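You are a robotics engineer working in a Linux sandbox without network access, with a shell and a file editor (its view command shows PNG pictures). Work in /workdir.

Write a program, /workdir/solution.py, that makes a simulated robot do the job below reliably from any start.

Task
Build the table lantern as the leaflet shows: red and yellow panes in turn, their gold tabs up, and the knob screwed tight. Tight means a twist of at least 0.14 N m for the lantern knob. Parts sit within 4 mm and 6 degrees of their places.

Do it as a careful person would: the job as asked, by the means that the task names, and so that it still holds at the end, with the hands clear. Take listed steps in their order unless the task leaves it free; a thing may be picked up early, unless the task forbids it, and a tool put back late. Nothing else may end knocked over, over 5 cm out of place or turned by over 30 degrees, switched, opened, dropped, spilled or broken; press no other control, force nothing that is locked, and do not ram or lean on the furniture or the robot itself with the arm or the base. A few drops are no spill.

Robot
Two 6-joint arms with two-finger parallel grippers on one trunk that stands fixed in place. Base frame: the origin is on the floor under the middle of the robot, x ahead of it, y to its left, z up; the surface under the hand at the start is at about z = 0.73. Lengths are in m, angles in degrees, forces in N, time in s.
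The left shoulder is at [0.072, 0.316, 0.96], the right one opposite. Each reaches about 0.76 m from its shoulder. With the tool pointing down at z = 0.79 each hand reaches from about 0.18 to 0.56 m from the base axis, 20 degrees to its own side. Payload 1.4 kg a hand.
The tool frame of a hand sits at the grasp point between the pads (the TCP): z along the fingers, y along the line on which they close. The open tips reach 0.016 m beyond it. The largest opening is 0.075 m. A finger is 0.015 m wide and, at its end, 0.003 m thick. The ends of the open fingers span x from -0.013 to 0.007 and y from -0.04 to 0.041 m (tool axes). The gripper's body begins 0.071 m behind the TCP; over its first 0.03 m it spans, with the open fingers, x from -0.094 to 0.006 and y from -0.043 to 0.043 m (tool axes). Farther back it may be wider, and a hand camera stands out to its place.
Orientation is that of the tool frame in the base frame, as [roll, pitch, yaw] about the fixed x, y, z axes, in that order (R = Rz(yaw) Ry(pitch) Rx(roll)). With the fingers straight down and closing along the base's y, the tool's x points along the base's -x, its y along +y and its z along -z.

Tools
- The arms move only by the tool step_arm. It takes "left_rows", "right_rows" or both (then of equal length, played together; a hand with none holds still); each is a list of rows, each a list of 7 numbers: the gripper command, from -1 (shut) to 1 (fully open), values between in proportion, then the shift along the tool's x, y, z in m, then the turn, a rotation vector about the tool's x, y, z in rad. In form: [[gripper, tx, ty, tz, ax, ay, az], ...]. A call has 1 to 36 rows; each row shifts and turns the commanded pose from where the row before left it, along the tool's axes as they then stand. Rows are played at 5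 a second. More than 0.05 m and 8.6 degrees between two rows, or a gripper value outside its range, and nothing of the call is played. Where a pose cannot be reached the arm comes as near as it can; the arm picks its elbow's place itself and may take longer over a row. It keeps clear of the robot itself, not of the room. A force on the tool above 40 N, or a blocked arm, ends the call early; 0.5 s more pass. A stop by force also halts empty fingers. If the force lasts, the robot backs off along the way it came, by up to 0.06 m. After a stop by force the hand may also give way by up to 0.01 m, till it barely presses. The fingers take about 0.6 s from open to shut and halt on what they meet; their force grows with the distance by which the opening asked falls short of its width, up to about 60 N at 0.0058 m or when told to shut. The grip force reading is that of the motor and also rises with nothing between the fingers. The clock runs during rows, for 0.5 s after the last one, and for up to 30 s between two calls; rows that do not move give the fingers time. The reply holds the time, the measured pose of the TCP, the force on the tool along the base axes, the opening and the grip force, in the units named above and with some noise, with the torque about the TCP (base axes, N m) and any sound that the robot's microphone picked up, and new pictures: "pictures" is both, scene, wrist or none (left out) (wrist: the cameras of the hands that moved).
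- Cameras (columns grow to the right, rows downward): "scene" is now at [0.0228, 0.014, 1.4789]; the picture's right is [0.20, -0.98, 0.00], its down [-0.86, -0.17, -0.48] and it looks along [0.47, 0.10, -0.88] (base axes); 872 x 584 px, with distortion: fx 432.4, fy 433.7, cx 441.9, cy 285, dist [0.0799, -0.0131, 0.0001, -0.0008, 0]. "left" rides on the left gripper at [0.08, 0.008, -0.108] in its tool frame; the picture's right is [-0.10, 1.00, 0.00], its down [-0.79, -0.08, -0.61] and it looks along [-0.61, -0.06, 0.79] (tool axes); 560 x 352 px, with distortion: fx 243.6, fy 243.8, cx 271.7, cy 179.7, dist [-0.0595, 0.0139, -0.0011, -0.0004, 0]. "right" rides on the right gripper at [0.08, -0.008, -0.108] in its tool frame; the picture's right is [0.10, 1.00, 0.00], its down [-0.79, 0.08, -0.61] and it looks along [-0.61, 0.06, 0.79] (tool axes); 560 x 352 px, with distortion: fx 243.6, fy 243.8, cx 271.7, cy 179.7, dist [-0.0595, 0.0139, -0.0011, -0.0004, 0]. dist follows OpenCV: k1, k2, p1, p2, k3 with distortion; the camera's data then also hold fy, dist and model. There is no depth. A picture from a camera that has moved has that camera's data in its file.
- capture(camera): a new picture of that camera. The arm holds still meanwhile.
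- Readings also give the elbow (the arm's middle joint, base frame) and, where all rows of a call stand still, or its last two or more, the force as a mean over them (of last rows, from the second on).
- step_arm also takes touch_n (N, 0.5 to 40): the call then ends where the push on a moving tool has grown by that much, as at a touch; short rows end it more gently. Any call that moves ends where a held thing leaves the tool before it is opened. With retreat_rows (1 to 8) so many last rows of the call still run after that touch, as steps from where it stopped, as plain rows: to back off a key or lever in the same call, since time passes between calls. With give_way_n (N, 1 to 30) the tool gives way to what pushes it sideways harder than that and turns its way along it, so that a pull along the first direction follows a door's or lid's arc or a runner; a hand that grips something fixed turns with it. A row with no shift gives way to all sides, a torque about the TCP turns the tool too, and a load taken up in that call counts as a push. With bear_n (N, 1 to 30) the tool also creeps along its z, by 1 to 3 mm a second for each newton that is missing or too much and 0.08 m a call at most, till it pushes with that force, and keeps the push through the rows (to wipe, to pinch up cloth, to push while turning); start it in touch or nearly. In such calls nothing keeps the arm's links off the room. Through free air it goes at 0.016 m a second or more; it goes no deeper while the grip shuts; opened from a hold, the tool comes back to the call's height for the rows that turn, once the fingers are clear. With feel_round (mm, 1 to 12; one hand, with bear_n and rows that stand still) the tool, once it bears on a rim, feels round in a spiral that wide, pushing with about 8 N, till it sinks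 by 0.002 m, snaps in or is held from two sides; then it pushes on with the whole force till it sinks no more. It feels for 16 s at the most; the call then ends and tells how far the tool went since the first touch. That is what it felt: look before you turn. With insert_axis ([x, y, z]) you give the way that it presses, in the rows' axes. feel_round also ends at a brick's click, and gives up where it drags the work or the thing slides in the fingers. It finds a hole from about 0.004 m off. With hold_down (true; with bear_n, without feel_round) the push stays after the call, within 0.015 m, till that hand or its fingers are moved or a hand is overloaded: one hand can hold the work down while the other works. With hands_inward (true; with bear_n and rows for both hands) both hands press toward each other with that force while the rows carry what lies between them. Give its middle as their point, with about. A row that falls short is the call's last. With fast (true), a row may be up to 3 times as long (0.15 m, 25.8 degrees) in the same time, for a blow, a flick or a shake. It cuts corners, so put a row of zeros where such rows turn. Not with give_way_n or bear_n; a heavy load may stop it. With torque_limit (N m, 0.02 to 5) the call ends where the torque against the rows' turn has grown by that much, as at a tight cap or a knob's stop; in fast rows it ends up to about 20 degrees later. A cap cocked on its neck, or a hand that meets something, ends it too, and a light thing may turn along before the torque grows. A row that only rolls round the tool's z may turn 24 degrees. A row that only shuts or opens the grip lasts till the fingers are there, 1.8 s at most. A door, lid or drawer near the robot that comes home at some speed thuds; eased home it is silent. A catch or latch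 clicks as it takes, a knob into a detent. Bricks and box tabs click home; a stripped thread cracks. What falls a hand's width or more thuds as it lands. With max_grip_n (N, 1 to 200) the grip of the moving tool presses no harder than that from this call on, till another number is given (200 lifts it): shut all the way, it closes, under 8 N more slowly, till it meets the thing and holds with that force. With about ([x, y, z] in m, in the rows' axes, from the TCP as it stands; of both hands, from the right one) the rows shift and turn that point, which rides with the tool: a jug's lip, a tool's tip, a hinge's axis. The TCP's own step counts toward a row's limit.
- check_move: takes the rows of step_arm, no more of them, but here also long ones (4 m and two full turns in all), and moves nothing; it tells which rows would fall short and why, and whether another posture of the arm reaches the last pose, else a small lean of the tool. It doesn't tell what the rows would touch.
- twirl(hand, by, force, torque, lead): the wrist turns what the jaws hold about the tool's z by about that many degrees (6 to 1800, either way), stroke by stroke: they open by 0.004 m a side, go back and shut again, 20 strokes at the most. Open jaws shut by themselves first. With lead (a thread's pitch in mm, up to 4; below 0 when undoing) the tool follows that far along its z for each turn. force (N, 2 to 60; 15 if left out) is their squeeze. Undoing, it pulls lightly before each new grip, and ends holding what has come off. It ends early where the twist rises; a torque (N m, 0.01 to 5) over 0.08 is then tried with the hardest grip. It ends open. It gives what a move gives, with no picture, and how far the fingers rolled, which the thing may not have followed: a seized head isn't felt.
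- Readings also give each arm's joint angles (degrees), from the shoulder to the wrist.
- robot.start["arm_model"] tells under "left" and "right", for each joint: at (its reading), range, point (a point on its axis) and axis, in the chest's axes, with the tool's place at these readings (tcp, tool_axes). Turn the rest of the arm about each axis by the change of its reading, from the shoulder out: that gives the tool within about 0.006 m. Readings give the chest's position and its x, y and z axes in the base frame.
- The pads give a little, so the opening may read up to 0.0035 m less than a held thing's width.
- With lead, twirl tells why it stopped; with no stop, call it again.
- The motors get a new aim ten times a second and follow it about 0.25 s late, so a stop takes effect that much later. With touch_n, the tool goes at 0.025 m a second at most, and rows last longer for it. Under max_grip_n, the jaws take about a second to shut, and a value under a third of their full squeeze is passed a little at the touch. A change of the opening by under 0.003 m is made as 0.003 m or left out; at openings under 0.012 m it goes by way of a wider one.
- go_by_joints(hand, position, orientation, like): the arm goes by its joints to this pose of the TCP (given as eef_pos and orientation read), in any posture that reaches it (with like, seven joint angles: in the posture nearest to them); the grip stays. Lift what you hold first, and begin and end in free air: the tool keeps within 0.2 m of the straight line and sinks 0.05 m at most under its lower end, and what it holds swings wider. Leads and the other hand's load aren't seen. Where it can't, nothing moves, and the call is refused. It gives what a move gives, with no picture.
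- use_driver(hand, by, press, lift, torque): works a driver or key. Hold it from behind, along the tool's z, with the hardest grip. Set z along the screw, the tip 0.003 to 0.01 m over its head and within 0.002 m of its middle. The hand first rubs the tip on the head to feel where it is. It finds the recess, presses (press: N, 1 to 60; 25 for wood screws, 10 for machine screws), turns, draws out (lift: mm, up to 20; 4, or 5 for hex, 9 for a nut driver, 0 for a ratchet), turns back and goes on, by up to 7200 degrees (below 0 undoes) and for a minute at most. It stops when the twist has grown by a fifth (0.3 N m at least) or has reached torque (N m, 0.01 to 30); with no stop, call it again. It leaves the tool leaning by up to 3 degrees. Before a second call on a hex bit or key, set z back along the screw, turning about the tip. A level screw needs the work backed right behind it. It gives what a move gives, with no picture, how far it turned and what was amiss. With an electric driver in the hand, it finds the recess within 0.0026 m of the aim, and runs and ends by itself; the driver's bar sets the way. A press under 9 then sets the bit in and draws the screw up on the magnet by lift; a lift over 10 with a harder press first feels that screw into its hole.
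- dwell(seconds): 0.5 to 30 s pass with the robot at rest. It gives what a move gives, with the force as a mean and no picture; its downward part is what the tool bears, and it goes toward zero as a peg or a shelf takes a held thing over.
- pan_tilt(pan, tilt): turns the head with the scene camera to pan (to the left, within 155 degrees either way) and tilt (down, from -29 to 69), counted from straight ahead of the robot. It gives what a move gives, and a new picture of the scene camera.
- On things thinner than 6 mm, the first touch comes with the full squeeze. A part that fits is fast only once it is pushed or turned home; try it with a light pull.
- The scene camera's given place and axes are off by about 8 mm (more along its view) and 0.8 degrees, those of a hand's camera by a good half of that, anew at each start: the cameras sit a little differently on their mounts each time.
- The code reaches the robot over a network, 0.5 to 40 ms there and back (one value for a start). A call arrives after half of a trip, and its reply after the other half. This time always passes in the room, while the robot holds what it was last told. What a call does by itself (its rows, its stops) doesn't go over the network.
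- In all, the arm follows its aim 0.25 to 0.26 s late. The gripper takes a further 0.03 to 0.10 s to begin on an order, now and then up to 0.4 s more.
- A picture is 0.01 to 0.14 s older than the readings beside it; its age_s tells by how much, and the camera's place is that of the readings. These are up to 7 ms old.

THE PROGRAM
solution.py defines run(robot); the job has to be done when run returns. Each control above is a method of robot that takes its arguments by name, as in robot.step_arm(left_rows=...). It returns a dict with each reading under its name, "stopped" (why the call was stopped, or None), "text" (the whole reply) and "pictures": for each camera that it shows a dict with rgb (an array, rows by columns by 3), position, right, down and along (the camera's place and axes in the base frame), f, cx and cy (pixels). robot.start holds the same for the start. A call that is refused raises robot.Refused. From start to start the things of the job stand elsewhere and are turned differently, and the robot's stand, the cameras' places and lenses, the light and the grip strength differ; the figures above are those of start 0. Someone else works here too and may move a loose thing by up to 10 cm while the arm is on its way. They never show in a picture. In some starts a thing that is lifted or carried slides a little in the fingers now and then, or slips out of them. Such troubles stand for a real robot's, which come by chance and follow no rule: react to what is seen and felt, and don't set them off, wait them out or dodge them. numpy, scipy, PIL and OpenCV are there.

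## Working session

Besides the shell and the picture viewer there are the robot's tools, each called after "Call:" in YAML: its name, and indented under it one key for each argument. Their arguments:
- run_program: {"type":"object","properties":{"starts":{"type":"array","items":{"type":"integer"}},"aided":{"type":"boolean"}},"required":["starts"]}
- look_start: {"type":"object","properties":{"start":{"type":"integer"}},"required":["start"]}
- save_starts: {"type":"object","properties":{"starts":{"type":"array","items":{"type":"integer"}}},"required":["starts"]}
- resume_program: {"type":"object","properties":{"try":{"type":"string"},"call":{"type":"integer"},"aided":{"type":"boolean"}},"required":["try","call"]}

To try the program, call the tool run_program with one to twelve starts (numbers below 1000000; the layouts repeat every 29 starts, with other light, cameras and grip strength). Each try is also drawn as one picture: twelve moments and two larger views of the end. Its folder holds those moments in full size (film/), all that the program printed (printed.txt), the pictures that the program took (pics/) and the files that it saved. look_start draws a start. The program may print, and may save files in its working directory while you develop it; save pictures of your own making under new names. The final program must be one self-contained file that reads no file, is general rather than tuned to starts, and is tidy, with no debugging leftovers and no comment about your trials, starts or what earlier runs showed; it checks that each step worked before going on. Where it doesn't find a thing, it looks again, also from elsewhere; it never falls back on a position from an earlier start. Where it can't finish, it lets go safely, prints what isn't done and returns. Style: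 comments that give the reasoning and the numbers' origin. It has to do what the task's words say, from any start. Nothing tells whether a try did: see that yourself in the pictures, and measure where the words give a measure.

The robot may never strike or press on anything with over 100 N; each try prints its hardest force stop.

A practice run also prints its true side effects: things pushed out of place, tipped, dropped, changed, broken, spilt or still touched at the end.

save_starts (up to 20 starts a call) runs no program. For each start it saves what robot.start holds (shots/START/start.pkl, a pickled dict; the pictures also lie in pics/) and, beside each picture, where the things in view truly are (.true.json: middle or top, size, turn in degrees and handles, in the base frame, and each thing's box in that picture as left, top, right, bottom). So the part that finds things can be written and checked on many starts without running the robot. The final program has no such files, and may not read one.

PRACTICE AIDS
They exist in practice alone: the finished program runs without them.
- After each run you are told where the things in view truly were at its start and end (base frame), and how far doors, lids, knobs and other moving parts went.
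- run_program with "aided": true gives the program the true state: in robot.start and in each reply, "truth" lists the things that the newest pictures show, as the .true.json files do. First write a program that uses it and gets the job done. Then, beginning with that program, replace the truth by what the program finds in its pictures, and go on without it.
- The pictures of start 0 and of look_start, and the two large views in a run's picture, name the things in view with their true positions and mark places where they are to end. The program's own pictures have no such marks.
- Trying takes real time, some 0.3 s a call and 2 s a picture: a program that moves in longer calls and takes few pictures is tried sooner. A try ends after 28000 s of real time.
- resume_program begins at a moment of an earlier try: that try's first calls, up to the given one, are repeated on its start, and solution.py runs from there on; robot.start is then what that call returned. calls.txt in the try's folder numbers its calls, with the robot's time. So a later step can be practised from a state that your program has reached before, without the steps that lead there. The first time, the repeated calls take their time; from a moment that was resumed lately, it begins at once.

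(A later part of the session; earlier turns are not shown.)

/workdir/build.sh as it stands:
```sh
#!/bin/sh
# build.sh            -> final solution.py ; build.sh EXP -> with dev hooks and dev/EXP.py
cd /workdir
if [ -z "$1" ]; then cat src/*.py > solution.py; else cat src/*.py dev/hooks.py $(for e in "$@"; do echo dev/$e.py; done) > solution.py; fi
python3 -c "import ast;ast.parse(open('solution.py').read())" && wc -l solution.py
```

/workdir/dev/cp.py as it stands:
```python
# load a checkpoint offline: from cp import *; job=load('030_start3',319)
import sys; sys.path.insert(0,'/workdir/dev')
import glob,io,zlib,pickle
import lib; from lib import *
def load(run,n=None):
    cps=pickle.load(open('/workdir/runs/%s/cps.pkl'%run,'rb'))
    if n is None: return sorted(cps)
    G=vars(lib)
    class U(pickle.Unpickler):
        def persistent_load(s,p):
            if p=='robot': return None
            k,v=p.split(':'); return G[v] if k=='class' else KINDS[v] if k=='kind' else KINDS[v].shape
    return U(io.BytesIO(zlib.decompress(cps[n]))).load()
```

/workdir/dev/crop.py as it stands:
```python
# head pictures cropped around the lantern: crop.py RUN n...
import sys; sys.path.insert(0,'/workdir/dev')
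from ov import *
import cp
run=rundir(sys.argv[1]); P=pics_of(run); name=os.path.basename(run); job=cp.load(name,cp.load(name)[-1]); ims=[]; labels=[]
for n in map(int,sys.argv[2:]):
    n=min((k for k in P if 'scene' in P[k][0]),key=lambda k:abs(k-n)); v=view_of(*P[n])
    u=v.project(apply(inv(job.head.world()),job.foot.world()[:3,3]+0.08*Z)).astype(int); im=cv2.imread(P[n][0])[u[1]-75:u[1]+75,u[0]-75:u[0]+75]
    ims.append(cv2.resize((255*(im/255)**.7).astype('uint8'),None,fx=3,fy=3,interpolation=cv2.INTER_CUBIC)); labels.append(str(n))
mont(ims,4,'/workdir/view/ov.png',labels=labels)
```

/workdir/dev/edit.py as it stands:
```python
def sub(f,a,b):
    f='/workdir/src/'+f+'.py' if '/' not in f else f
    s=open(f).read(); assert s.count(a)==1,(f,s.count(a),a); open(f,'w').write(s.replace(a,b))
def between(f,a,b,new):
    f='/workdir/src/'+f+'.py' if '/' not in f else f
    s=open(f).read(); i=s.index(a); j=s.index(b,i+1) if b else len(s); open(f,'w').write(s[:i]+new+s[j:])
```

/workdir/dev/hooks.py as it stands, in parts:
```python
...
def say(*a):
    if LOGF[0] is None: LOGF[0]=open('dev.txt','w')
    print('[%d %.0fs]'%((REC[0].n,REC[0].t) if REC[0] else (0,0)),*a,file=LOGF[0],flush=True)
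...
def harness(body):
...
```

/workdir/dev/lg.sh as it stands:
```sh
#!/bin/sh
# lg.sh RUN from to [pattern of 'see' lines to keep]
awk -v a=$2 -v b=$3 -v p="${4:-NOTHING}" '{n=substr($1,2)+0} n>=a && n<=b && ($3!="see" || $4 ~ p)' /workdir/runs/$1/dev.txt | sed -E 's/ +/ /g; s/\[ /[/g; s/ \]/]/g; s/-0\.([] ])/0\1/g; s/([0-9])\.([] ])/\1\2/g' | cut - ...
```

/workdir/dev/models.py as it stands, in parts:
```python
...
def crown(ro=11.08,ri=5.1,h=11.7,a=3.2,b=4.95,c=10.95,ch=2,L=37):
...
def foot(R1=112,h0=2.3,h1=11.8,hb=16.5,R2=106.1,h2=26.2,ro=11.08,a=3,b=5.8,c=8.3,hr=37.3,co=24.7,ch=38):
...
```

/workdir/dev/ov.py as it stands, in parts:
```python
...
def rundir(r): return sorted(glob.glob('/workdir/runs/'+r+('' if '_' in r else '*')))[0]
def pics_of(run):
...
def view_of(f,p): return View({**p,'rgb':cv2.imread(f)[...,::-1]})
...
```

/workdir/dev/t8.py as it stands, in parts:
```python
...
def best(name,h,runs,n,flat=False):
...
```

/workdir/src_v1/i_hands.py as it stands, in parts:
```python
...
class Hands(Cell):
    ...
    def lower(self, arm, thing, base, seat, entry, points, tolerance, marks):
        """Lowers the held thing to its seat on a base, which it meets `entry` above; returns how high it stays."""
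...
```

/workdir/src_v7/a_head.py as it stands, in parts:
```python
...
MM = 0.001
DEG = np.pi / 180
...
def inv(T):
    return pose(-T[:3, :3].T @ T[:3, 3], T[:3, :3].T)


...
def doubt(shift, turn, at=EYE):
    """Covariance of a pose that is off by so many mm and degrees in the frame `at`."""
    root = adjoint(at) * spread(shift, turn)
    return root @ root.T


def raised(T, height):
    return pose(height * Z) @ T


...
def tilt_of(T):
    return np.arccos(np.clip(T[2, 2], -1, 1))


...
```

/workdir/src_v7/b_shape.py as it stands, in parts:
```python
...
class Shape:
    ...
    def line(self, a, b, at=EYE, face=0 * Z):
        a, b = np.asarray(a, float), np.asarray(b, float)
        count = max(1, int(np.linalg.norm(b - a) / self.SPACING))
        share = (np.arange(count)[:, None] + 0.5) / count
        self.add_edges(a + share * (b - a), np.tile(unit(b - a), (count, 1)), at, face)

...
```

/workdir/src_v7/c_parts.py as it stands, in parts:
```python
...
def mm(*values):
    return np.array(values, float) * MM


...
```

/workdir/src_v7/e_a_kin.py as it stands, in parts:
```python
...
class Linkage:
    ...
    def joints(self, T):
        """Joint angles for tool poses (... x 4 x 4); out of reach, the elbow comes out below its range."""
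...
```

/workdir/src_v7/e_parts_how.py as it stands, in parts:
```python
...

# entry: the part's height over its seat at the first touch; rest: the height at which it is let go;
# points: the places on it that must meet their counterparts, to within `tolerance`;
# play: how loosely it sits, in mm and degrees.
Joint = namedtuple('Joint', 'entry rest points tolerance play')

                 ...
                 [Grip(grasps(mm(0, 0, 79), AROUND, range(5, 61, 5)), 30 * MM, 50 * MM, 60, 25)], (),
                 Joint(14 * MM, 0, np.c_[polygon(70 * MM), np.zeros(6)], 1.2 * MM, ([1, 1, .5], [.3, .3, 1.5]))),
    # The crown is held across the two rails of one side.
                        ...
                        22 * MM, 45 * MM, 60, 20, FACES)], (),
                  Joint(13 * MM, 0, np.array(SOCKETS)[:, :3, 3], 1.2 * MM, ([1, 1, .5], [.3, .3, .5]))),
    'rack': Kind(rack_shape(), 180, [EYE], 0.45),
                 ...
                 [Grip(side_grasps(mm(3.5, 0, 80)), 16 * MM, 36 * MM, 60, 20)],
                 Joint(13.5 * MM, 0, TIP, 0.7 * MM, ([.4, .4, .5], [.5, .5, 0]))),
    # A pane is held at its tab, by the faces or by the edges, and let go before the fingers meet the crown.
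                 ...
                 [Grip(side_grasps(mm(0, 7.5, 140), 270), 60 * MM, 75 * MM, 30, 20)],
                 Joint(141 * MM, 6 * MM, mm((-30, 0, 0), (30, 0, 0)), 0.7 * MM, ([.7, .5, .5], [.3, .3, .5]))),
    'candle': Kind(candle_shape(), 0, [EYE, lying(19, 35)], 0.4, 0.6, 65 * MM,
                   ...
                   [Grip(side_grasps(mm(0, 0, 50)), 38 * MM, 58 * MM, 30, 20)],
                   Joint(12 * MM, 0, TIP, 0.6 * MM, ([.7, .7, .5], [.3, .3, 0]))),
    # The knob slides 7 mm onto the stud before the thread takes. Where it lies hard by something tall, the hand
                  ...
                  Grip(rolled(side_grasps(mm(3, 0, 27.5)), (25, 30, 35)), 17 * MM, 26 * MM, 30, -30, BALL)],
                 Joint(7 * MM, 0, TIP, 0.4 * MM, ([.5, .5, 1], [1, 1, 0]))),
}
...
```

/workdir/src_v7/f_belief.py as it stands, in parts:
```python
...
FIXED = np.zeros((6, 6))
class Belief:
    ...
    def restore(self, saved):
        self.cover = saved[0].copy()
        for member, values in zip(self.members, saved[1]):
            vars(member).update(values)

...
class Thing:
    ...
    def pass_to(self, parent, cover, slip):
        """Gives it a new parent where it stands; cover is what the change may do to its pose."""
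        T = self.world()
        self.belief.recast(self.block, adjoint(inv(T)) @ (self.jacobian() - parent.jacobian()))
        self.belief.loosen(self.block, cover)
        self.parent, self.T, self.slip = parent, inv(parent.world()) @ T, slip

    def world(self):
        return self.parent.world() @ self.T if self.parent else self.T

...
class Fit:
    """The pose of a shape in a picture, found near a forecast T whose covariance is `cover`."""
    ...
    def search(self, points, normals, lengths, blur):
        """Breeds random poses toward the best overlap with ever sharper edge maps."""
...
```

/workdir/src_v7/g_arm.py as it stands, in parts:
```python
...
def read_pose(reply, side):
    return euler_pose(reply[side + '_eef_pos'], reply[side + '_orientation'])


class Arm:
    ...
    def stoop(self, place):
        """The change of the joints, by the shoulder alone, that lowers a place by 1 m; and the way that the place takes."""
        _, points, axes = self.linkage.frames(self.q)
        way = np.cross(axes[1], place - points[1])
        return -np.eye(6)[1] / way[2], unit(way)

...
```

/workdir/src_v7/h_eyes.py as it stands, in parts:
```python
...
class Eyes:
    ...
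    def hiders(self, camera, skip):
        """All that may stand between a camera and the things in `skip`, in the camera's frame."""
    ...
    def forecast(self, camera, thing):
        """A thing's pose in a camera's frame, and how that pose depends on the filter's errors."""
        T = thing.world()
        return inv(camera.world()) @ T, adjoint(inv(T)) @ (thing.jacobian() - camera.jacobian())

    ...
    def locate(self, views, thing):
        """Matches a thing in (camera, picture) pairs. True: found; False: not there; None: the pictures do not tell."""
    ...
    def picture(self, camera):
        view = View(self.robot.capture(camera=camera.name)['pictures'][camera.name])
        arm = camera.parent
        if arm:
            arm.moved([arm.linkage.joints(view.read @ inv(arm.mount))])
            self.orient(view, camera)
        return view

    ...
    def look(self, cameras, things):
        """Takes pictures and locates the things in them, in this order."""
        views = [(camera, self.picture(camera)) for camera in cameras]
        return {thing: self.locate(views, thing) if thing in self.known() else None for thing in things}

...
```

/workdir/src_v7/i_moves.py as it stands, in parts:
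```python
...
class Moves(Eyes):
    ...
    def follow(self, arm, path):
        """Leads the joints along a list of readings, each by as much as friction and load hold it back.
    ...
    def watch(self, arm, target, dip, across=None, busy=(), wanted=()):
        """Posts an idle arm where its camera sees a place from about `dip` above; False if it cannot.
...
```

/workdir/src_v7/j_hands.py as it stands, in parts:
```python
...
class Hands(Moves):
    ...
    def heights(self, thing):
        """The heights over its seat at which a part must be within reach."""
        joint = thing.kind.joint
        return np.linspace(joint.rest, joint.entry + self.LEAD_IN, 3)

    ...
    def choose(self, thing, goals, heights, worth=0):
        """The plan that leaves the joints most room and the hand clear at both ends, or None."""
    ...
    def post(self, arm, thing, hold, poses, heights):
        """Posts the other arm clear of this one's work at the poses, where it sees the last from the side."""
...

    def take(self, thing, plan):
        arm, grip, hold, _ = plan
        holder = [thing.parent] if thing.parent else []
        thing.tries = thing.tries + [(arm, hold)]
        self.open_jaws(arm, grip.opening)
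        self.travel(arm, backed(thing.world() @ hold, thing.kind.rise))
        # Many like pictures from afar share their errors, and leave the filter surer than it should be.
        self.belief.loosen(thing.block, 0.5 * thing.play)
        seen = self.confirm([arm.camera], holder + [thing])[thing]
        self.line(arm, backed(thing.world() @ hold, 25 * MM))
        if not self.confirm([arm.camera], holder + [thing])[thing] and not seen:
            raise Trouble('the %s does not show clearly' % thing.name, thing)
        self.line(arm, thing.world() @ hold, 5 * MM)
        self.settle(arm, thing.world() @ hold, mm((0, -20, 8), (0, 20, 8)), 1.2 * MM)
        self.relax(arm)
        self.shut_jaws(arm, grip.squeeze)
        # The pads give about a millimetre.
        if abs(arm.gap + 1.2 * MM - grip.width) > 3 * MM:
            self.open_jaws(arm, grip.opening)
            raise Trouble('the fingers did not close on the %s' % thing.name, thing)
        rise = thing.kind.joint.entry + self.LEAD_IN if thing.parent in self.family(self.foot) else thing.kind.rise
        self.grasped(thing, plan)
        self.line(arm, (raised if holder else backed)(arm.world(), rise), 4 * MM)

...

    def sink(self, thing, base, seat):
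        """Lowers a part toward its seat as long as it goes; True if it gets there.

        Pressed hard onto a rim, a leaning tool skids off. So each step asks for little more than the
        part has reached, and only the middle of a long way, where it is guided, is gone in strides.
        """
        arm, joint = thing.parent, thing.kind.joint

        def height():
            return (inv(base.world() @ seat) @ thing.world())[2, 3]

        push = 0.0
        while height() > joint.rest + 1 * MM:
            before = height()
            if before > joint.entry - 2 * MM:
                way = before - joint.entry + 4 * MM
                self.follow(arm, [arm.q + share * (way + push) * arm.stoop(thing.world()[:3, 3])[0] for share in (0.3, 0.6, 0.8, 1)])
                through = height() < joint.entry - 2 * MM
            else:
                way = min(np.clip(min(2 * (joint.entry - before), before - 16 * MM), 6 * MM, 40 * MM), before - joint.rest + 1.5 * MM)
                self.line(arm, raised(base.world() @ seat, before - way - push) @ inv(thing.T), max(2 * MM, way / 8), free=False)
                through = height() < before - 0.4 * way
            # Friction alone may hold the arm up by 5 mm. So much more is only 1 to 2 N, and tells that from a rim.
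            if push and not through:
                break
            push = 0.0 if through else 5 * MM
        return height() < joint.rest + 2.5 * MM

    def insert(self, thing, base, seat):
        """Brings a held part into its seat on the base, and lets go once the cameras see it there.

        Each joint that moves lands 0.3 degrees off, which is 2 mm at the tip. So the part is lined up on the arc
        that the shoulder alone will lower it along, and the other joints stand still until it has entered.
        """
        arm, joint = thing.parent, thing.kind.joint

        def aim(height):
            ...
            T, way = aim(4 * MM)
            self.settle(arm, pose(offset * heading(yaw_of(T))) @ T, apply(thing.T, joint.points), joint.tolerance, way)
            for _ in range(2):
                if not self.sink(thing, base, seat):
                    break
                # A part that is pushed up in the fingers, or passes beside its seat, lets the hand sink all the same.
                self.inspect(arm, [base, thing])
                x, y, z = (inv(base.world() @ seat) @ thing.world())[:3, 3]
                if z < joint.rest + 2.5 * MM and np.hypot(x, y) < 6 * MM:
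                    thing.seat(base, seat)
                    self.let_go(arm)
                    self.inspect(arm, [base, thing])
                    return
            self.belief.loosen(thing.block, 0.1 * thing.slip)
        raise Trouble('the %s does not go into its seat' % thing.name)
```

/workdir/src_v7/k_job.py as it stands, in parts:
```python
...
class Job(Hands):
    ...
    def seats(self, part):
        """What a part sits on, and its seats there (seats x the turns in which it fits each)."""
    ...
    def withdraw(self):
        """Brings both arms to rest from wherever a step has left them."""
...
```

View /workdir/view/ov.png

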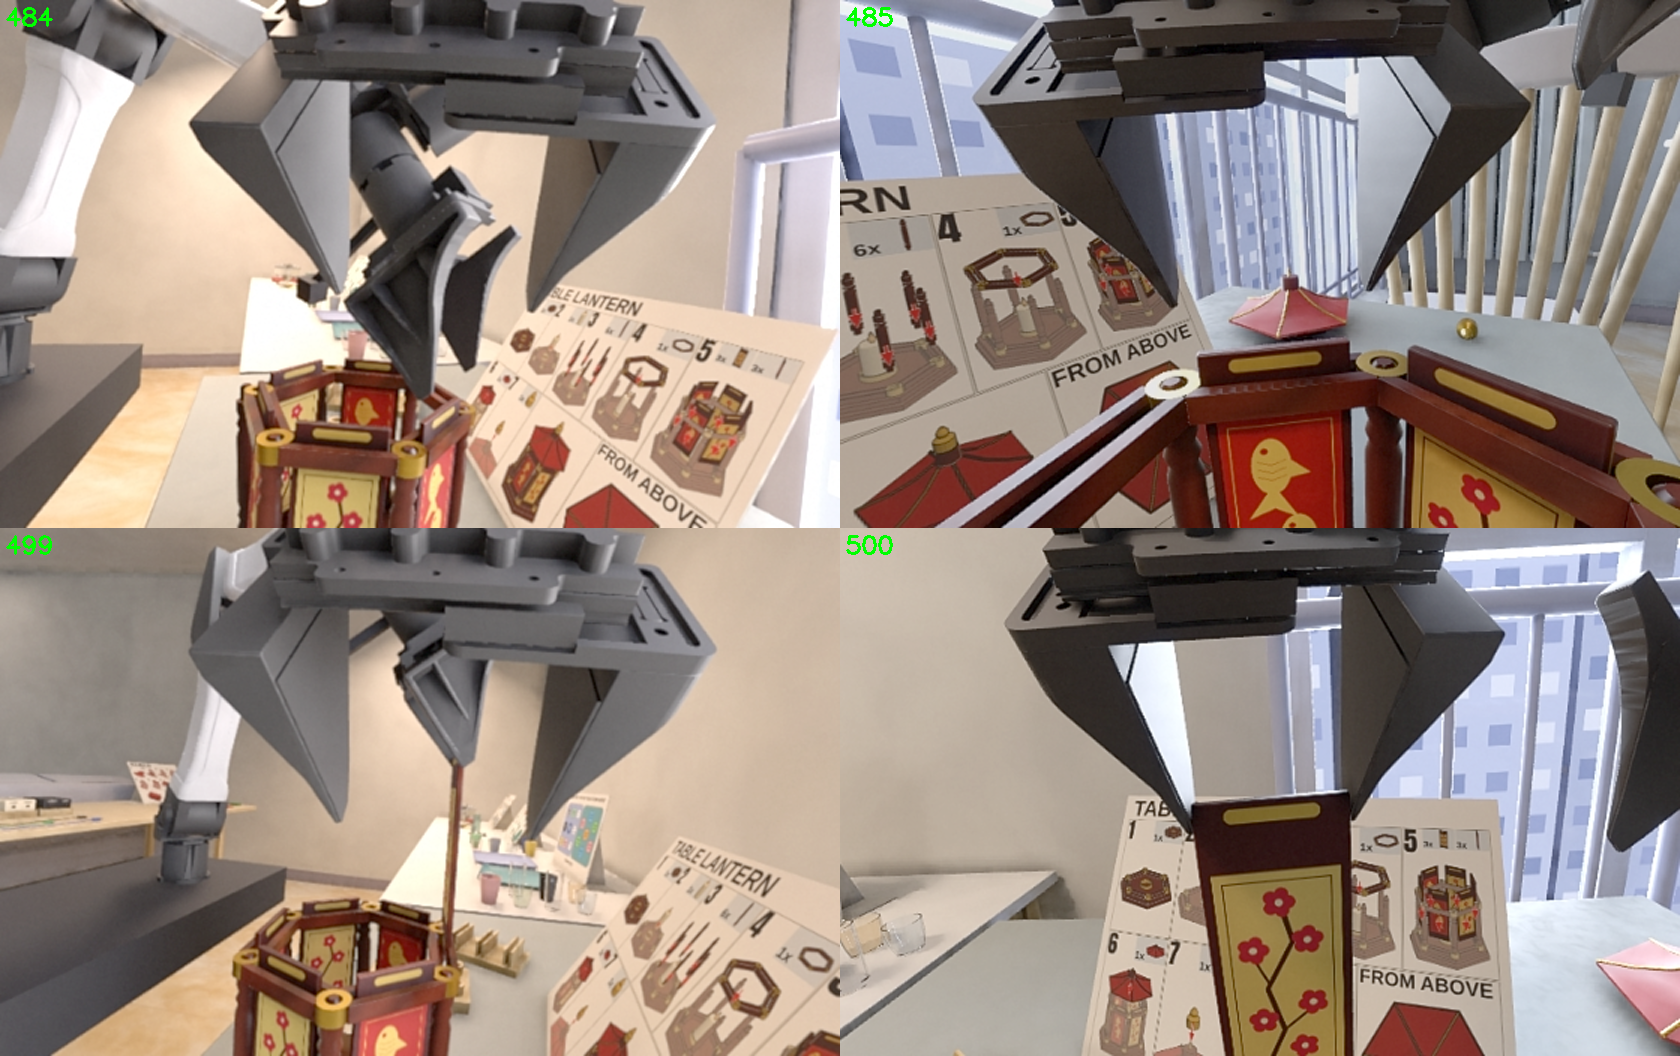

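```bash
cd /workdir; W=150 dev/lg.sh 034_start29 525 580 "roof" | grep -v "line to" | head -50; python3 dev/crop.py 034_start29 440 487 526 540
```

```text
[525 829s] see roof True l#524 0.91/163 s#525 0.71/482 l#524 0.92/163 s#525 0.69/476 d [0 -0.1 0 0 0 0] 
[525 829s] < insert None rel [0.9 -0.1 -0.1 0 0.2 0.2]
[525 829s] CHECKPOINT 525 cpu 190
[525 829s] > add_one [roof]
[526 829s] see roof True s#526 0.72/482 s#526 0.70/476 d [0 -0.1 0 0 0 0] 
[526 829s] > watch left [400.5 77.8 927.9] 0.4363 -2.519 [] []
[528 838s] < watch True q [1 0 89 83 39 71] d 0.33
[528 838s] > take roof plan(right w30)
[531 845s] see roof True r#531 0.80/938 r#531 0.81/940 d [0.1 0.1 0 0 0 -0.6] 
[533 847s] see roof True r#533 0.72/1091 r#533 0.70/1081 d [0.2 0.2 0 0 0 0] 
[534 849s] settle [0.7 0.1 1.2] -> [0.7 0.1 1.2] max 0.7 in 0
[536 852s] shut 60 gap 28.8
[537 854s] STOPPED step_arm stopped in row 7 (right hand): the held thing left the tool; the commanded pose is now the measured one
[537 854s] TROUBLE in take the roof slipped out of the fingers
[537 854s] > take_stock None
[537 854s] > withdraw
[540 856s] > park left
[541 863s] > park right
[543 869s] > find . scene roof
[543 869s] < find True [661.3 -383.8 730] yaw -12.3 tilt 0.0
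[543 869s] see roof True s#543 0.79/809 s#543 0.79/809 d [0 0 0 0 0 0] 
[543 869s] > add_one [roof]
[544 869s] see roof True s#544 0.79/809 s#544 0.78/809 d [0 0 0 0 0 0] 
[544 869s] > watch left [400.4 77.8 927.9] 0.4363 -1.998 [] []
[545 877s] < watch True q [-53 -23 110 62 -26 -32] d 0.33
[545 877s] > take roof plan(right w30)
[548 884s] see roof True r#548 0.74/860 r#548 0.73/872 d [0.3 0.3 0 0 0 0.2] 
[550 886s] see roof True r#550 0.68/975 r#550 0.70/964 d [0 0.2 0 0 0 -0.1] 
[551 888s] settle [-0.1 0.9 1.2] -> [-0.1 0.9 1.2] max 0.9 in 0
[553 890s] shut 60 gap 28.8
[556 906s] > insert roof crown [0 0 4] yaw 0.0 tilt 0.0
[559 906s] see roof True l#557 0.85/1089 r#558 0.65/1007 s#559 0.81/346 l#557 0.78/1087 r#558 0.63/1004 s#559 0.79/346 d [0.4 0.7 -1.1 -0.2 0 0] 
[563 909s] see roof True l#561 0.85/1097 r#562 0.63/1005 s#563 0.77/335 l#561 0.77/1103 r#562 0.63/1002 s#563 0.77/337 d [0.2 0.1 -0.1 -0.1 0 0] 
[565 912s] settle [0 -0.3 -4.3] -> [0.7 0.7 0.9] max 1.1 in 2
[565 912s] > sink roof crown [0 0 4] yaw 0.0 tilt 0.0
[569 918s] < sink True rel [-0.4 0.2 -1.1 0.1 0 0]
[572 918s] see roof True l#570 0.84/1129 r#571 0.63/1006 s#572 0.76/312 l#570 0.83/1137 r#571 0.62/1006 s#572 0.76/313 d [0.1 0 -0.1 0 0 0] 
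[572 918s] > let_go right
[579 926s] see roof True l#577 0.86/1240 r#578 0.76/807 s#579 0.66/484 l#577 0.86/1240 r#578 0.75/802 s#579 0.67/483 d [0.3 0.5 -0.1 0.1 0 0.4] 
[579 926s] < insert None rel [0.5 0.2 -0.1 0.1 -0.1 0.4]
[579 926s] CHECKPOINT 579 cpu 208
[579 926s] > add_one [knob]
[580 926s] > peer [398.1 -416.9 744]
[580 926s] > watch right [398.1 -416.9 744] 0.9599 None
```

View /workdir/view/ov.png

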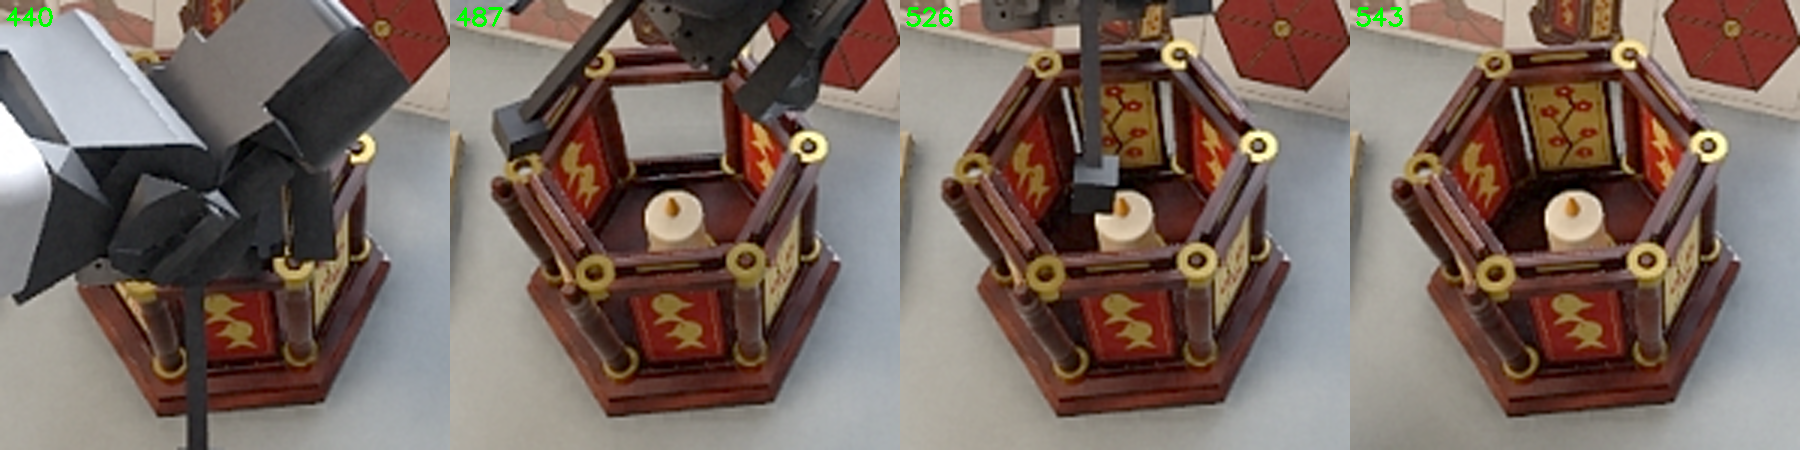

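```bash
cd /workdir; export OMP_NUM_THREADS=1 OPENBLAS_NUM_THREADS=1; cat > dev/lean.py <<'E'
# posts' lean as seen at the checkpoint before the roof
import sys; sys.path.insert(0,'/workdir/dev')
from ov import *
import cp,re
def test(name):
    run=rundir(name); P=pics_of(run); txt=open(run+'/dev.txt').read()
    n=int(re.search(r'\[(\d+) \d+s\] > add_one \[roof',txt).group(1)); job=cp.load(name,n)
    cams=dict(left=job.left.camera,right=job.right.camera,scene=job.head)
    views=[(cams[c],view_of(*P[k])) for k in (n-2,n-1,n) for c in cams if k in P and c in os.path.basename(P[k][0])]
    out=[]
    for p in job.posts:
        p.slip=doubt(0.3,[4,4,0]); t0=tilt_of(p.T)
        fs=[Fit(v,p.shape,*(lambda T,J:(T,J@job.belief.cover@J.T))(*job.forecast(c,p)),job.hiders(c,[p])) for c,v in views]
        r=job.locate(views,p)
        out.append('%s %.1f>%.1f (%s)'%(str(r)[0],t0/DEG,tilt_of(p.T)/DEG,' '.join('%.2f/%d'%(f.share,f.length) for f in fs if f.length>=50)))
    print(name,' | '.join(out),flush=True)
for r in sys.argv[1:]: test(r)
E
python3 dev/lean.py $(ls runs | grep -E "^03[34]")
```

```text
033_start62 T 0.3>0.4 (0.75/78 0.92/90) | T 0.1>0.2 (0.79/63 0.82/53) | T 0.1>0.1 (0.70/113) | N 0.0>0.0 () | N 0.3>0.3 () | N 0.1>0.1 ()Traceback (most recent call last):
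  File "/workdir/dev/lean.py", line 17, in <module>
    for r in sys.argv[1:]: test(r)
                           ~~~~^^^
  File "/workdir/dev/lean.py", line 7, in test
    n=int(re.search(r'\[(\d+) \d+s\] > add_one \[roof',txt).group(1)); job=cp.load(name,n)
          ^^^^^^^^^^^^^^^^^^^^^^^^^^^^^^^^^^^^^^^^^^^^^^^^^^^^^^^
AttributeError: 'NoneType' object has no attribute 'group'
```

```bash
cd /workdir; export OMP_NUM_THREADS=1 OPENBLAS_NUM_THREADS=1; cat > dev/lean.py <<'E'
# posts' lean as seen by the head between the last pane and the roof
import sys; sys.path.insert(0,'/workdir/dev')
from ov import *
import cp,re
def test(name):
    run=rundir(name); P=pics_of(run); txt=open(run+'/dev.txt').read()
    m=re.search(r'\[(\d+) \d+s\] > add_one \[roof',txt)
    if not m: return
    n=int(m.group(1)); job=cp.load(name,n); log={r.get('_n'):r for k,kw,r in pickle.load(open(run+'/log.pkl','rb'))}
    ks=[k for k in P if 'scene' in P[k][0]]
    k=543 if name=='034_start29' else max(ks)
    if name!='034_start29':
        job=cp.load(name,cp.load(name)[-1])
        last=max(k for k in log if k and 'left_eef_pos' in log[k])
    for arm in job.arms:
        r=log[max(j for j in log if j and j<=k and 'left_eef_pos' in log[j])]; arm.q=arm.linkage.joints(read_pose(r,arm.side))
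        k2=k
    views=[(job.head,view_of(*P[k]))]; out=[]
    if name!='034_start29':
        # a head picture with the lantern complete but no roof on, least hidden by the arms
        job=cp.load(name,n); best=None
        for k in [k for k in ks if n-1<=k<n+22]:
            r=log[max(j for j in log if j and j<=k and 'left_eef_pos' in log[j])]
            for arm in job.arms: arm.q=arm.linkage.joints(read_pose(r,arm.side))
            v=view_of(*P[k]); T,J=job.forecast(job.head,job.crown); f=Fit(v,job.crown.shape,T,J@job.belief.cover@J.T,job.hiders(job.head,[job.crown]))
            if best is None or f.share*f.length>best[0]: best=(f.share*f.length,v,[a.q for a in job.arms])
        views=[(job.head,best[1])]
        for arm,q in zip(job.arms,best[2]): arm.q=q
    for p in job.posts:
        p.slip=doubt(0.3,[4,4,0]); t0=tilt_of(p.T)
        fs=[Fit(v,p.shape,*(lambda T,J:(T,J@job.belief.cover@J.T))(*job.forecast(c,p)),job.hiders(c,[p])) for c,v in views]
        r=job.locate(views,p)
        out.append('%s %.1f (%s)'%(str(r)[0],tilt_of(p.T)/DEG,' '.join('%.2f/%d'%(f.share,f.length) for f in fs)))
    print(name,' | '.join(out),flush=True)
for r in sys.argv[1:]: test(r)
E
python3 dev/lean.py $(ls runs | grep -E "^03[34]")
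```

```text
033_start62 N 0.3 (0.00/0) | N 0.1 (0.65/18) | N 0.1 (0.41/44) | N 0.0 (0.00/0) | N 0.3 (0.72/43) | N 0.1 (0.85/15)
033_start67 N 0.1 (0.00/0) | N 0.0 (0.82/49) | N 0.2 (0.40/46) | N 0.1 (0.75/26) | N 0.1 (0.56/46) | N 0.1 (0.00/0)
033_start71 N 0.2 (0.00/0) | N 0.1 (0.00/0) | T 0.2 (0.70/50) | N 0.2 (1.00/13) | T 0.3 (0.83/66) | N 0.1 (0.00/0)
033_start72 N 0.2 (0.88/32) | N 0.0 (0.79/32) | N 0.0 (0.57/44) | N 0.2 (0.61/46) | T 0.4 (0.64/57) | N 0.3 (0.79/19)
033_start76 N 0.3 (1.00/35) | N 0.0 (0.67/24) | N 0.2 (0.00/0) | N 0.2 (0.58/47) | N 0.1 (0.63/22) | N 0.1 (0.65/47)
033_start77 N 0.3 (0.58/23) | N 0.1 (0.00/0) | N 0.1 (0.43/43) | N 0.1 (0.00/0) | N 0.0 (0.51/43) | N 0.1 (1.00/12)
033_start83 N 0.1 (0.86/45) | N 0.1 (0.00/0) | N 0.1 (0.79/27) | N 0.1 (0.56/42) | N 0.1 (0.71/29) | N 0.2 (0.66/42)
034_start29 N 0.1 (0.90/31) | N 0.2 (0.75/30) | N 0.2 (0.85/31) | N 0.2 (0.78/45) | N 0.1 (0.39/32) | N 0.2 (0.19/46)
034_start30 N 0.2 (0.00/0) | N 0.1 (0.91/32) | N 0.1 (0.00/0) | N 0.2 (0.66/20) | N 0.1 (0.00/0) | N 0.0 (0.67/39)
034_start31 N 0.0 (1.00/20) | N 0.4 (0.90/39) | N 0.0 (0.81/37) | N 0.1 (1.00/26) | N 0.2 (0.61/38) | N 0.2 (1.00/26)
034_start32 N 0.2 (0.78/32) | N 0.3 (0.76/42) | N 0.2 (0.58/45) | N 0.2 (0.86/18) | N 0.2 (0.57/47) | N 0.1 (0.41/33)
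034_start34 N 0.1 (0.79/25) | N 0.2 (0.82/35) | N 0.2 (0.79/15) | N 0.1 (0.00/0) | N 0.1 (0.59/36) | N 0.2 (0.00/0)
034_start37 N 0.3 (0.75/35) | N 0.5 (0.00/0) | N 0.2 (0.76/35) | N 0.3 (0.00/0) | T 0.2 (0.59/52) | N 0.2 (0.37/54)
034_start39 N 0.1 (0.00/25) | N 0.2 (0.00/9) | N 0.2 (0.51/26) | N 0.0 (0.00/0) | T 5.3 (0.66/50) | N 0.2 (0.81/40)
034_start40 N 0.2 (0.00/0) | N 0.2 (1.00/19) | N 0.2 (0.00/0) | N 0.2 (0.44/31) | N 0.1 (0.00/0) | N 0.2 (0.49/19)
034_start41 N 0.0 (0.56/19) | N 0.2 (1.00/15) | T 3.5 (0.44/51) | N 0.1 (0.00/0) | N 0.2 (0.58/49) | N 0.1 (0.92/17)
034_start44 N 0.1 (0.00/0) | N 0.2 (0.00/0) | N 0.1 (0.11/32) | N 0.1 (0.26/41) | N 0.2 (0.39/32) | N 0.2 (0.65/43)
034_start93 N 0.3 (0.85/30) | N 0.1 (0.00/0) | N 0.1 (0.73/29) | N 0.0 (0.00/0) | N 0.1 (0.66/38) | N 0.1 (0.21/22)
```

```bash
cd /workdir; cat > /tmp/e1.py <<'E'
import sys; sys.path.insert(0,'/workdir/dev')
from edit import *
between('j_hands','    def sink(self','    def insert(self','''    def sink(self, thing, base, seat):
        """Lowers a part toward its seat as long as it goes; True if it gets there.

        Pressed onto a rim, a leaning tool skids off and drags the lantern along. So each step asks for little
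        more than the part has reached, and only the middle of a long way, where it is guided, is gone in strides.
        """
        arm, joint = thing.parent, thing.kind.joint

        def place():
            return (inv(base.world() @ seat) @ thing.world())[:3, 3]

        push = 0.0
        while place()[2] > joint.rest + 1 * MM:
            before = place()
            depth = joint.entry - before[2]
            if depth < 2 * MM:
                way = 4 * MM - depth + push
                self.follow(arm, [arm.q + share * way * arm.stoop(thing.world()[:3, 3])[0] for share in (0.3, 0.6, 0.8, 1)])
                through, skid = place()[2] < joint.entry - 2 * MM, 0
            else:
                way = min(np.clip(min(2 * depth, before[2] - 16 * MM), 6 * MM, 40 * MM), before[2] - joint.rest + 1.5 * MM)
                self.line(arm, raised(base.world() @ seat, before[2] - way - push) @ inv(thing.T), max(2 * MM, way / 8), free=False)
                through, skid = place()[2] < before[2] - 0.4 * way, np.linalg.norm((place() - before)[:2])
            if not through and (push or skid > 2 * MM or place()[2] < joint.home):
                break
            # Friction alone may hold the arm up by 4 mm. So much more is only 1 to 2 N, and tells that from a rim.
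            push = 0.0 if through else 4 * MM
        return place()[2] < joint.home

''')
sub('j_hands','if z < joint.rest + 2.5 * MM and np.hypot','if z < joint.home and np.hypot')
sub('e_parts_how','''# entry: the part's height over its seat at the first touch; rest: the height at which it is let go;
# points: the places on it that must meet their counterparts, to within `tolerance`;
# play: how loosely it sits, in mm and degrees.
Joint = namedtuple('Joint', 'entry rest points tolerance play')''','''# entry: the part's height over its seat at the first touch; points: the places on it that must meet their
# counterparts, to within `tolerance`; play: how loosely it sits, in mm and degrees; rest: the height at which
# it is let go; home: the height from which it still drops in, if the hand gets no lower.
Joint = namedtuple('Joint', 'entry points tolerance play rest home', defaults=(0, 2.5 * MM))''')
for a,b in [('Joint(14 * MM, 0, ','Joint(14 * MM, '),('Joint(13 * MM, 0, ','Joint(13 * MM, '),('Joint(13.5 * MM, 0, ','Joint(13.5 * MM, '),('Joint(12 * MM, 0, ','Joint(12 * MM, '),('Joint(7 * MM, 0, ','Joint(7 * MM, '),
  ('Joint(141 * MM, 6 * MM, mm((-30, 0, 0), (30, 0, 0)), 0.7 * MM, ([.7, .5, .5], [.3, .3, .5]))','Joint(141 * MM, mm((-30, 0, 0), (30, 0, 0)), 0.7 * MM, ([.7, .5, .5], [.3, .3, .5]), 6 * MM, 10.5 * MM)')]: sub('e_parts_how',a,b)
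sub('j_hands','''    def take(self, thing, plan):
        arm, grip, hold, _ = plan''','''    def take(self, thing, plan, lift=None):
        """Grips a thing and lifts it, if not by `lift`, then clear of what it sat in."""
        arm, grip, hold, _ = plan''')
sub('j_hands','(arm.world(), rise), 4 * MM)','(arm.world(), lift or rise), 4 * MM)')
E
python3 /tmp/e1.py
cat > dev/fixp.py <<'E'
def body(robot):
    job=restore('034_start29',525); job.robot=robot
    job.withdraw()
    def leaning():
        for p in job.posts: p.slip=doubt(0.3,[4,4,0])
        for arm in job.arms:
            if job.watch(arm,job.foot.world()[:3,3]+0.09*Z,30*DEG,0):
                job.look([arm.camera],[job.foot,job.crown]+job.posts)
        say('LEAN',[round(tilt_of(p.T)/DEG,1) for p in job.posts])
    leaning()
    crown=job.crown; heights=(0,18*MM)
    seat=min(job.seats(crown)[1][0],key=lambda T:np.linalg.norm(T-crown.T))
    plan=job.choose(crown,crown.world()[None],heights)
    for pane in job.panes: pane.pass_to(job.foot,FIXED,pane.slip)
    job.post(plan.arm,crown,plan.hold,[crown.world()],heights)
    job.take(crown,plan,heights[-1])
    job.look([job.left.camera,job.right.camera,job.head],[crown]+job.posts)
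    say('LEAN',[round(tilt_of(p.T)/DEG,1) for p in job.posts])
    job.insert(crown,job.foot,seat)
    job.withdraw(); job.picture(job.head)
    leaning()
run=harness(body)
E
./build.sh fixp; ls dev; cat dev/few.py; grep -n "" runs/034_start29/calls.txt | sed -n '523,528p' | cut -c1-150
```

```text
2411 solution.py
aided.py
base.py
bl.py
cal.py
cmp.py
common.py
cp.py
crop.py
d1.py
d2.py
d3.py
e1.py
e10.py
e11.py
e12.py
e13.py
e14.py
e2.py
e3.py
e4.py
e5.py
e6.py
e7.py
e8.py
e9.py
edit.py
events.py
f1.py
f2.py
f3.py
f4.py
fake.py
fd.py
few.py
fixp.py
fr2.py
fr3.py
fr4.py
fric.py
full.py
heads.pkl
hooks.py
k6.py
kg.py
kin.py
kn.py
last.py
lay.py
lean.py
lg.sh
lib.py
models.py
mont.py
ov.py
p1.py
p2.py
p3.py
p9.py
playback.py
pm.py
pm2.py
pnp_004_start4.pkl
pnp_005_start27.pkl
pnp_005_start28.pkl
probe.py
probe_eval.py
r1.py
r2.py
r3.py
r4.py
r5.py
r6.py
r7.py
r8.py
rp.py
s1.py
shapefit.py
sim.py
sk.py
st.py
surv.py
t1.pkl
t1.py
t10.py
t2.py
t3.py
t4.py
t5.py
t6.py
t7.py
t8.py
t9.py
top.py
tr.py
tri.py
truefound.py
tv.py
tw.py
w1.py
def _recover(job,*a,f=Job.take_stock):
    job.nrec=getattr(job,'nrec',0)+1
    if job.nrec>4: raise RuntimeError('too many troubles')
    f(job,*a)
Job.take_stock=_recover
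523:523 829.4 s capture
524:524 829.5 s capture
525:525 829.5 s capture
526:526 831.0 s capture
527:527 837.5 s step_arm
528:528 838.4 s step_arm
```

Call:
resume_program:
  try: "034_start29"
  call: 525

```text
start 29: the program ran to its end; ended at 926 s after 54 calls; force stops 0; side effects: none; picture: runs/035_start29/film.png
truly, at the start (base frame, m): lantern foot middle [0.391, 0.089, 0.75], turned -84.0 degrees; battery candle middle [0.603, -0.191, 0.777], turned -112.0 degrees; lantern post middle [0.378, 0.34, 0.82], turned -180.0 degrees; lantern post middle [0.433, 0.34, 0.82], turned -180.0 degrees; lantern post middle [0.488, 0.34, 0.82], turned -180.0 degrees; lantern post middle [0.379, 0.286, 0.82], turned -180.0 degrees; lantern post middle [0.434, 0.286, 0.82], turned -180.0 degrees; lantern post middle [0.489, 0.287, 0.82], turned -180.0 degrees; fish pane middle [0.365, 0.531, 0.82], turned -116.0 degrees; blossom pane middle [0.407, 0.511, 0.82], turned -116.0 degrees; fish pane middle [0.497, 0.467, 0.82], turned -116.0 degrees; blossom pane middle [0.455, 0.488, 0.82], turned -116.0 degrees; fish pane middle [0.542, 0.445, 0.82], turned -116.0 degrees; blossom pane middle [0.587, 0.424, 0.82], turned -116.0 degrees; crown frame middle [0.366, -0.203, 0.736], turned -74.0 degrees; lantern roof middle [0.659, -0.37, 0.779], turned 109.0 degrees
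truly, at the end (base frame, m): lantern foot middle [0.391, 0.089, 0.75], turned -84.0 degrees; battery candle middle [0.392, 0.089, 0.803], turned -77.0 degrees; lantern post middle [0.4, 0.004, 0.827], turned 141.0 degrees; lantern post middle [0.322, 0.039, 0.827], turned 140.0 degrees; lantern post middle [0.313, 0.124, 0.827], turned 140.0 degrees; lantern post middle [0.468, 0.053, 0.827], turned 162.0 degrees; lantern post middle [0.46, 0.138, 0.827], turned 156.0 degrees; lantern post middle [0.382, 0.173, 0.827], turned 159.0 degrees; fish pane middle [0.422, 0.155, 0.832], turned 156.0 degrees; blossom pane middle [0.361, 0.021, 0.832], turned 156.0 degrees; fish pane middle [0.317, 0.081, 0.832], turned -84.0 degrees; blossom pane middle [0.346, 0.148, 0.832], turned -144.0 degrees; fish pane middle [0.435, 0.03, 0.832], turned -144.0 degrees; blossom pane middle [0.464, 0.097, 0.832], turned -84.0 degrees; crown frame middle [0.39, 0.089, 0.891], turned -24.0 degrees; lantern roof middle [0.659, -0.37, 0.779], turned 109.0 degrees
```

```bash
cd /workdir; W=190 dev/lg.sh 035_start29 525 600 "post|crown" | grep -v "line to" | head -70;  grep -c "" runs/035_start29/dev.txt; ls runs/035_start29/pics | tail -30 | tr '\n' ' '
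```

```text
[525 0s] > withdraw
[527 831s] > park left
[528 837s] > park right
[529 844s] > watch left [399.3 78.8 819.6] 0.5236 0
[531 852s] < watch True q [-11 3 114 49 31 58] d 0.28
[532 852s] see crown True l#532 0.83/1108 d [0 0 0 0 0 0] 
[532 852s] see post1 None l#532 0.68/29 d [0 0 0 0 0 0] 
[532 852s] see post2 True l#532 0.76/83 l#532 0.97/82 d [0 0 0 -0.6 -0.7 0] 
[532 852s] see post4 True l#532 0.40/147 l#532 0.79/198 d [0 0 0 -5 -3.8 0] 
[532 852s] see post5 True l#532 0.21/108 l#532 0.70/204 d [0.1 0 0 -4.1 -4.3 0] 
[532 852s] > watch right [399.3 78.8 819.6] 0.5236 0
[533 859s] < watch True q [29 18 88 56 -32 -55] d 0.34
[534 859s] see crown True r#534 0.85/1078 d [0 0 0 0 0 0] 
[534 859s] see post0 True r#534 0.94/72 d [0 0 -0.1 0 0 0] 
[534 859s] see post1 True r#534 0.58/125 r#534 0.87/126 d [0.1 0 0 2.1 0.6 0] 
[534 859s] see post3 True r#534 0.90/118 d [0 0 0 0 0 0] 
[534 859s] see post4 None r#534 0.81/28 d [0 0 0 0 0 0] 
[534 859s] LEAN [np.float64(0.2), np.float64(2.2), np.float64(0.9), np.float64(0.2), np.float64(6.4), np.float64(5.8)]
[534 859s] > watch right [400.4 77.8 912.9] 0.4363 1.674 [] []
[535 865s] < watch True q [75 -11 93 67 27 36] d 0.43
[535 865s] > take crown plan(left w22) 0.018
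[538 870s] see crown True l#538 0.85/1356 d [-0.1 -0.5 0.1 0.1 0 0] 
[540 872s] see crown True l#540 0.90/1312 d [0 -0.1 0 0 0 0] 
[541 874s] settle [0.1 -0.1 0] -> [0.1 -0.1 0] max 0.2 in 0
[543 876s] shut 60 gap 20.9
[547 878s] see crown True l#545 0.92/1634 r#546 0.84/684 s#547 0.38/84 d [0.1 -0.4 0.4 0 -0.1 -0.1] 
[547 878s] see post0 True l#545 0.95/171 d [0 0 0 0 0 0] 
[547 878s] see post1 True l#545 0.92/91 r#546 0.70/87 d [0 0.1 -0.3 -1.4 0.1 0] 
[547 878s] see post3 True r#546 0.74/77 r#546 0.70/86 d [0 0 0 0 0 0] 
[547 878s] see post4 None r#546 0.38/33 s#547 0.00/24 d [0 0 0 0 0 0] 
[547 878s] see post5 False l#545 0.13/129 r#546 0.21/118 s#547 0.55/57 l#545 0.47/125 r#546 0.20/109 s#547 0.54/46 d [0 -0.1 -0.2 0.4 0 0] 
[547 878s] LEAN [np.float64(0.1), np.float64(0.9), np.float64(0.9), np.float64(0.2), np.float64(6.4), np.float64(5.6)]
[547 878s] > insert crown foot [0 0 155] yaw 60.0 tilt 0.0
[550 878s] see crown True r#548 0.87/680 l#549 0.91/1638 s#550 0.39/86 d [0 0 0 0 0 0] 
[554 881s] see crown True r#552 0.89/690 l#553 0.90/1638 s#554 0.35/87 d [0.1 0 0 0 0 0] 
[557 884s] settle [1.1 2 -1.6] -> [0.6 0.9 0.4] max 1.0 in 3
[557 884s] > sink crown foot [0 0 155] yaw 60.0 tilt 0.0
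[560 889s] < sink True rel [-0.6 0.3 -0.1 0 0 0]
[563 889s] see crown True r#561 0.87/501 l#562 0.87/1194 s#563 0.22/68 d [0 0 0 0 0 0] 
[563 889s] > let_go left
[569 894s] see crown True r#567 0.90/609 l#568 0.88/1329 s#569 0.53/83 d [-0.3 -0.2 0.1 0 0 0] 
[569 894s] < insert None rel [-0.3 0 0.1 0 0 0]
[569 894s] > withdraw
[571 896s] > park right
[572 902s] > park left
[574 910s] > watch left [399.2 78.8 819.6] 0.5236 0
[576 918s] < watch True q [-8 27 82 81 35 97] d 0.28
[577 918s] see crown True l#577 0.86/1143 d [0 0 0 0 0 0] 
[577 918s] see post1 None l#577 0.50/39 d [0 0 0 0 0 0] 
[577 918s] see post2 True l#577 0.70/143 l#577 0.76/143 d [-0.1 0 0 -0.4 -0.2 0] 
[577 918s] see post3 None l#577 0.83/40 d [0 0 0 0 0 0] 
[577 918s] see post4 True l#577 0.41/196 l#577 0.89/160 d [0.1 0 0 3.5 4.5 -0.2] 
[577 918s] see post5 True l#577 0.15/142 l#577 0.83/78 d [0 0 0 2.7 4.3 -0.1] 
[577 918s] > watch right [399.2 78.8 819.6] 0.5236 0
[578 926s] < watch True q [29 18 88 56 -32 -56] d 0.34
[579 926s] see crown True r#579 0.85/1050 d [0 0 0 0 0 0] 
[579 926s] see post0 True r#579 0.86/72 d [0 0 0 0 0 0] 
[579 926s] see post1 True r#579 0.65/134 r#579 0.78/133 d [0.1 0 0 -1 0.1 0] 
[579 926s] see post3 True r#579 0.80/118 d [0 0 0 0 0 0] 
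[579 926s] see post4 True r#579 0.88/56 d [0 0 -0.1 0.1 -0.1 0] 
[579 926s] LEAN [np.float64(0.1), np.float64(0.7), np.float64(1.3), np.float64(0.1), np.float64(1.4), np.float64(0.9)]
[579 926s] END real 117 s, cpu 12 s
99
595_right.json 595_right.png 596_left.json 596_left.png 597_scene.json 597_scene.png 599_right.json 599_right.png 600_left.json 600_left.png 601_scene.json 601_scene.png 608_right.json 608_right.png 609_left.json 609_left.png 610_scene.json 610_scene.png 614_right.json 614_right.png 615_left.json 615_left.png 616_scene.json 616_scene.png 621_scene.json 621_scene.png 624_left.json 624_left.png 626_right.json 626_right.png 
```

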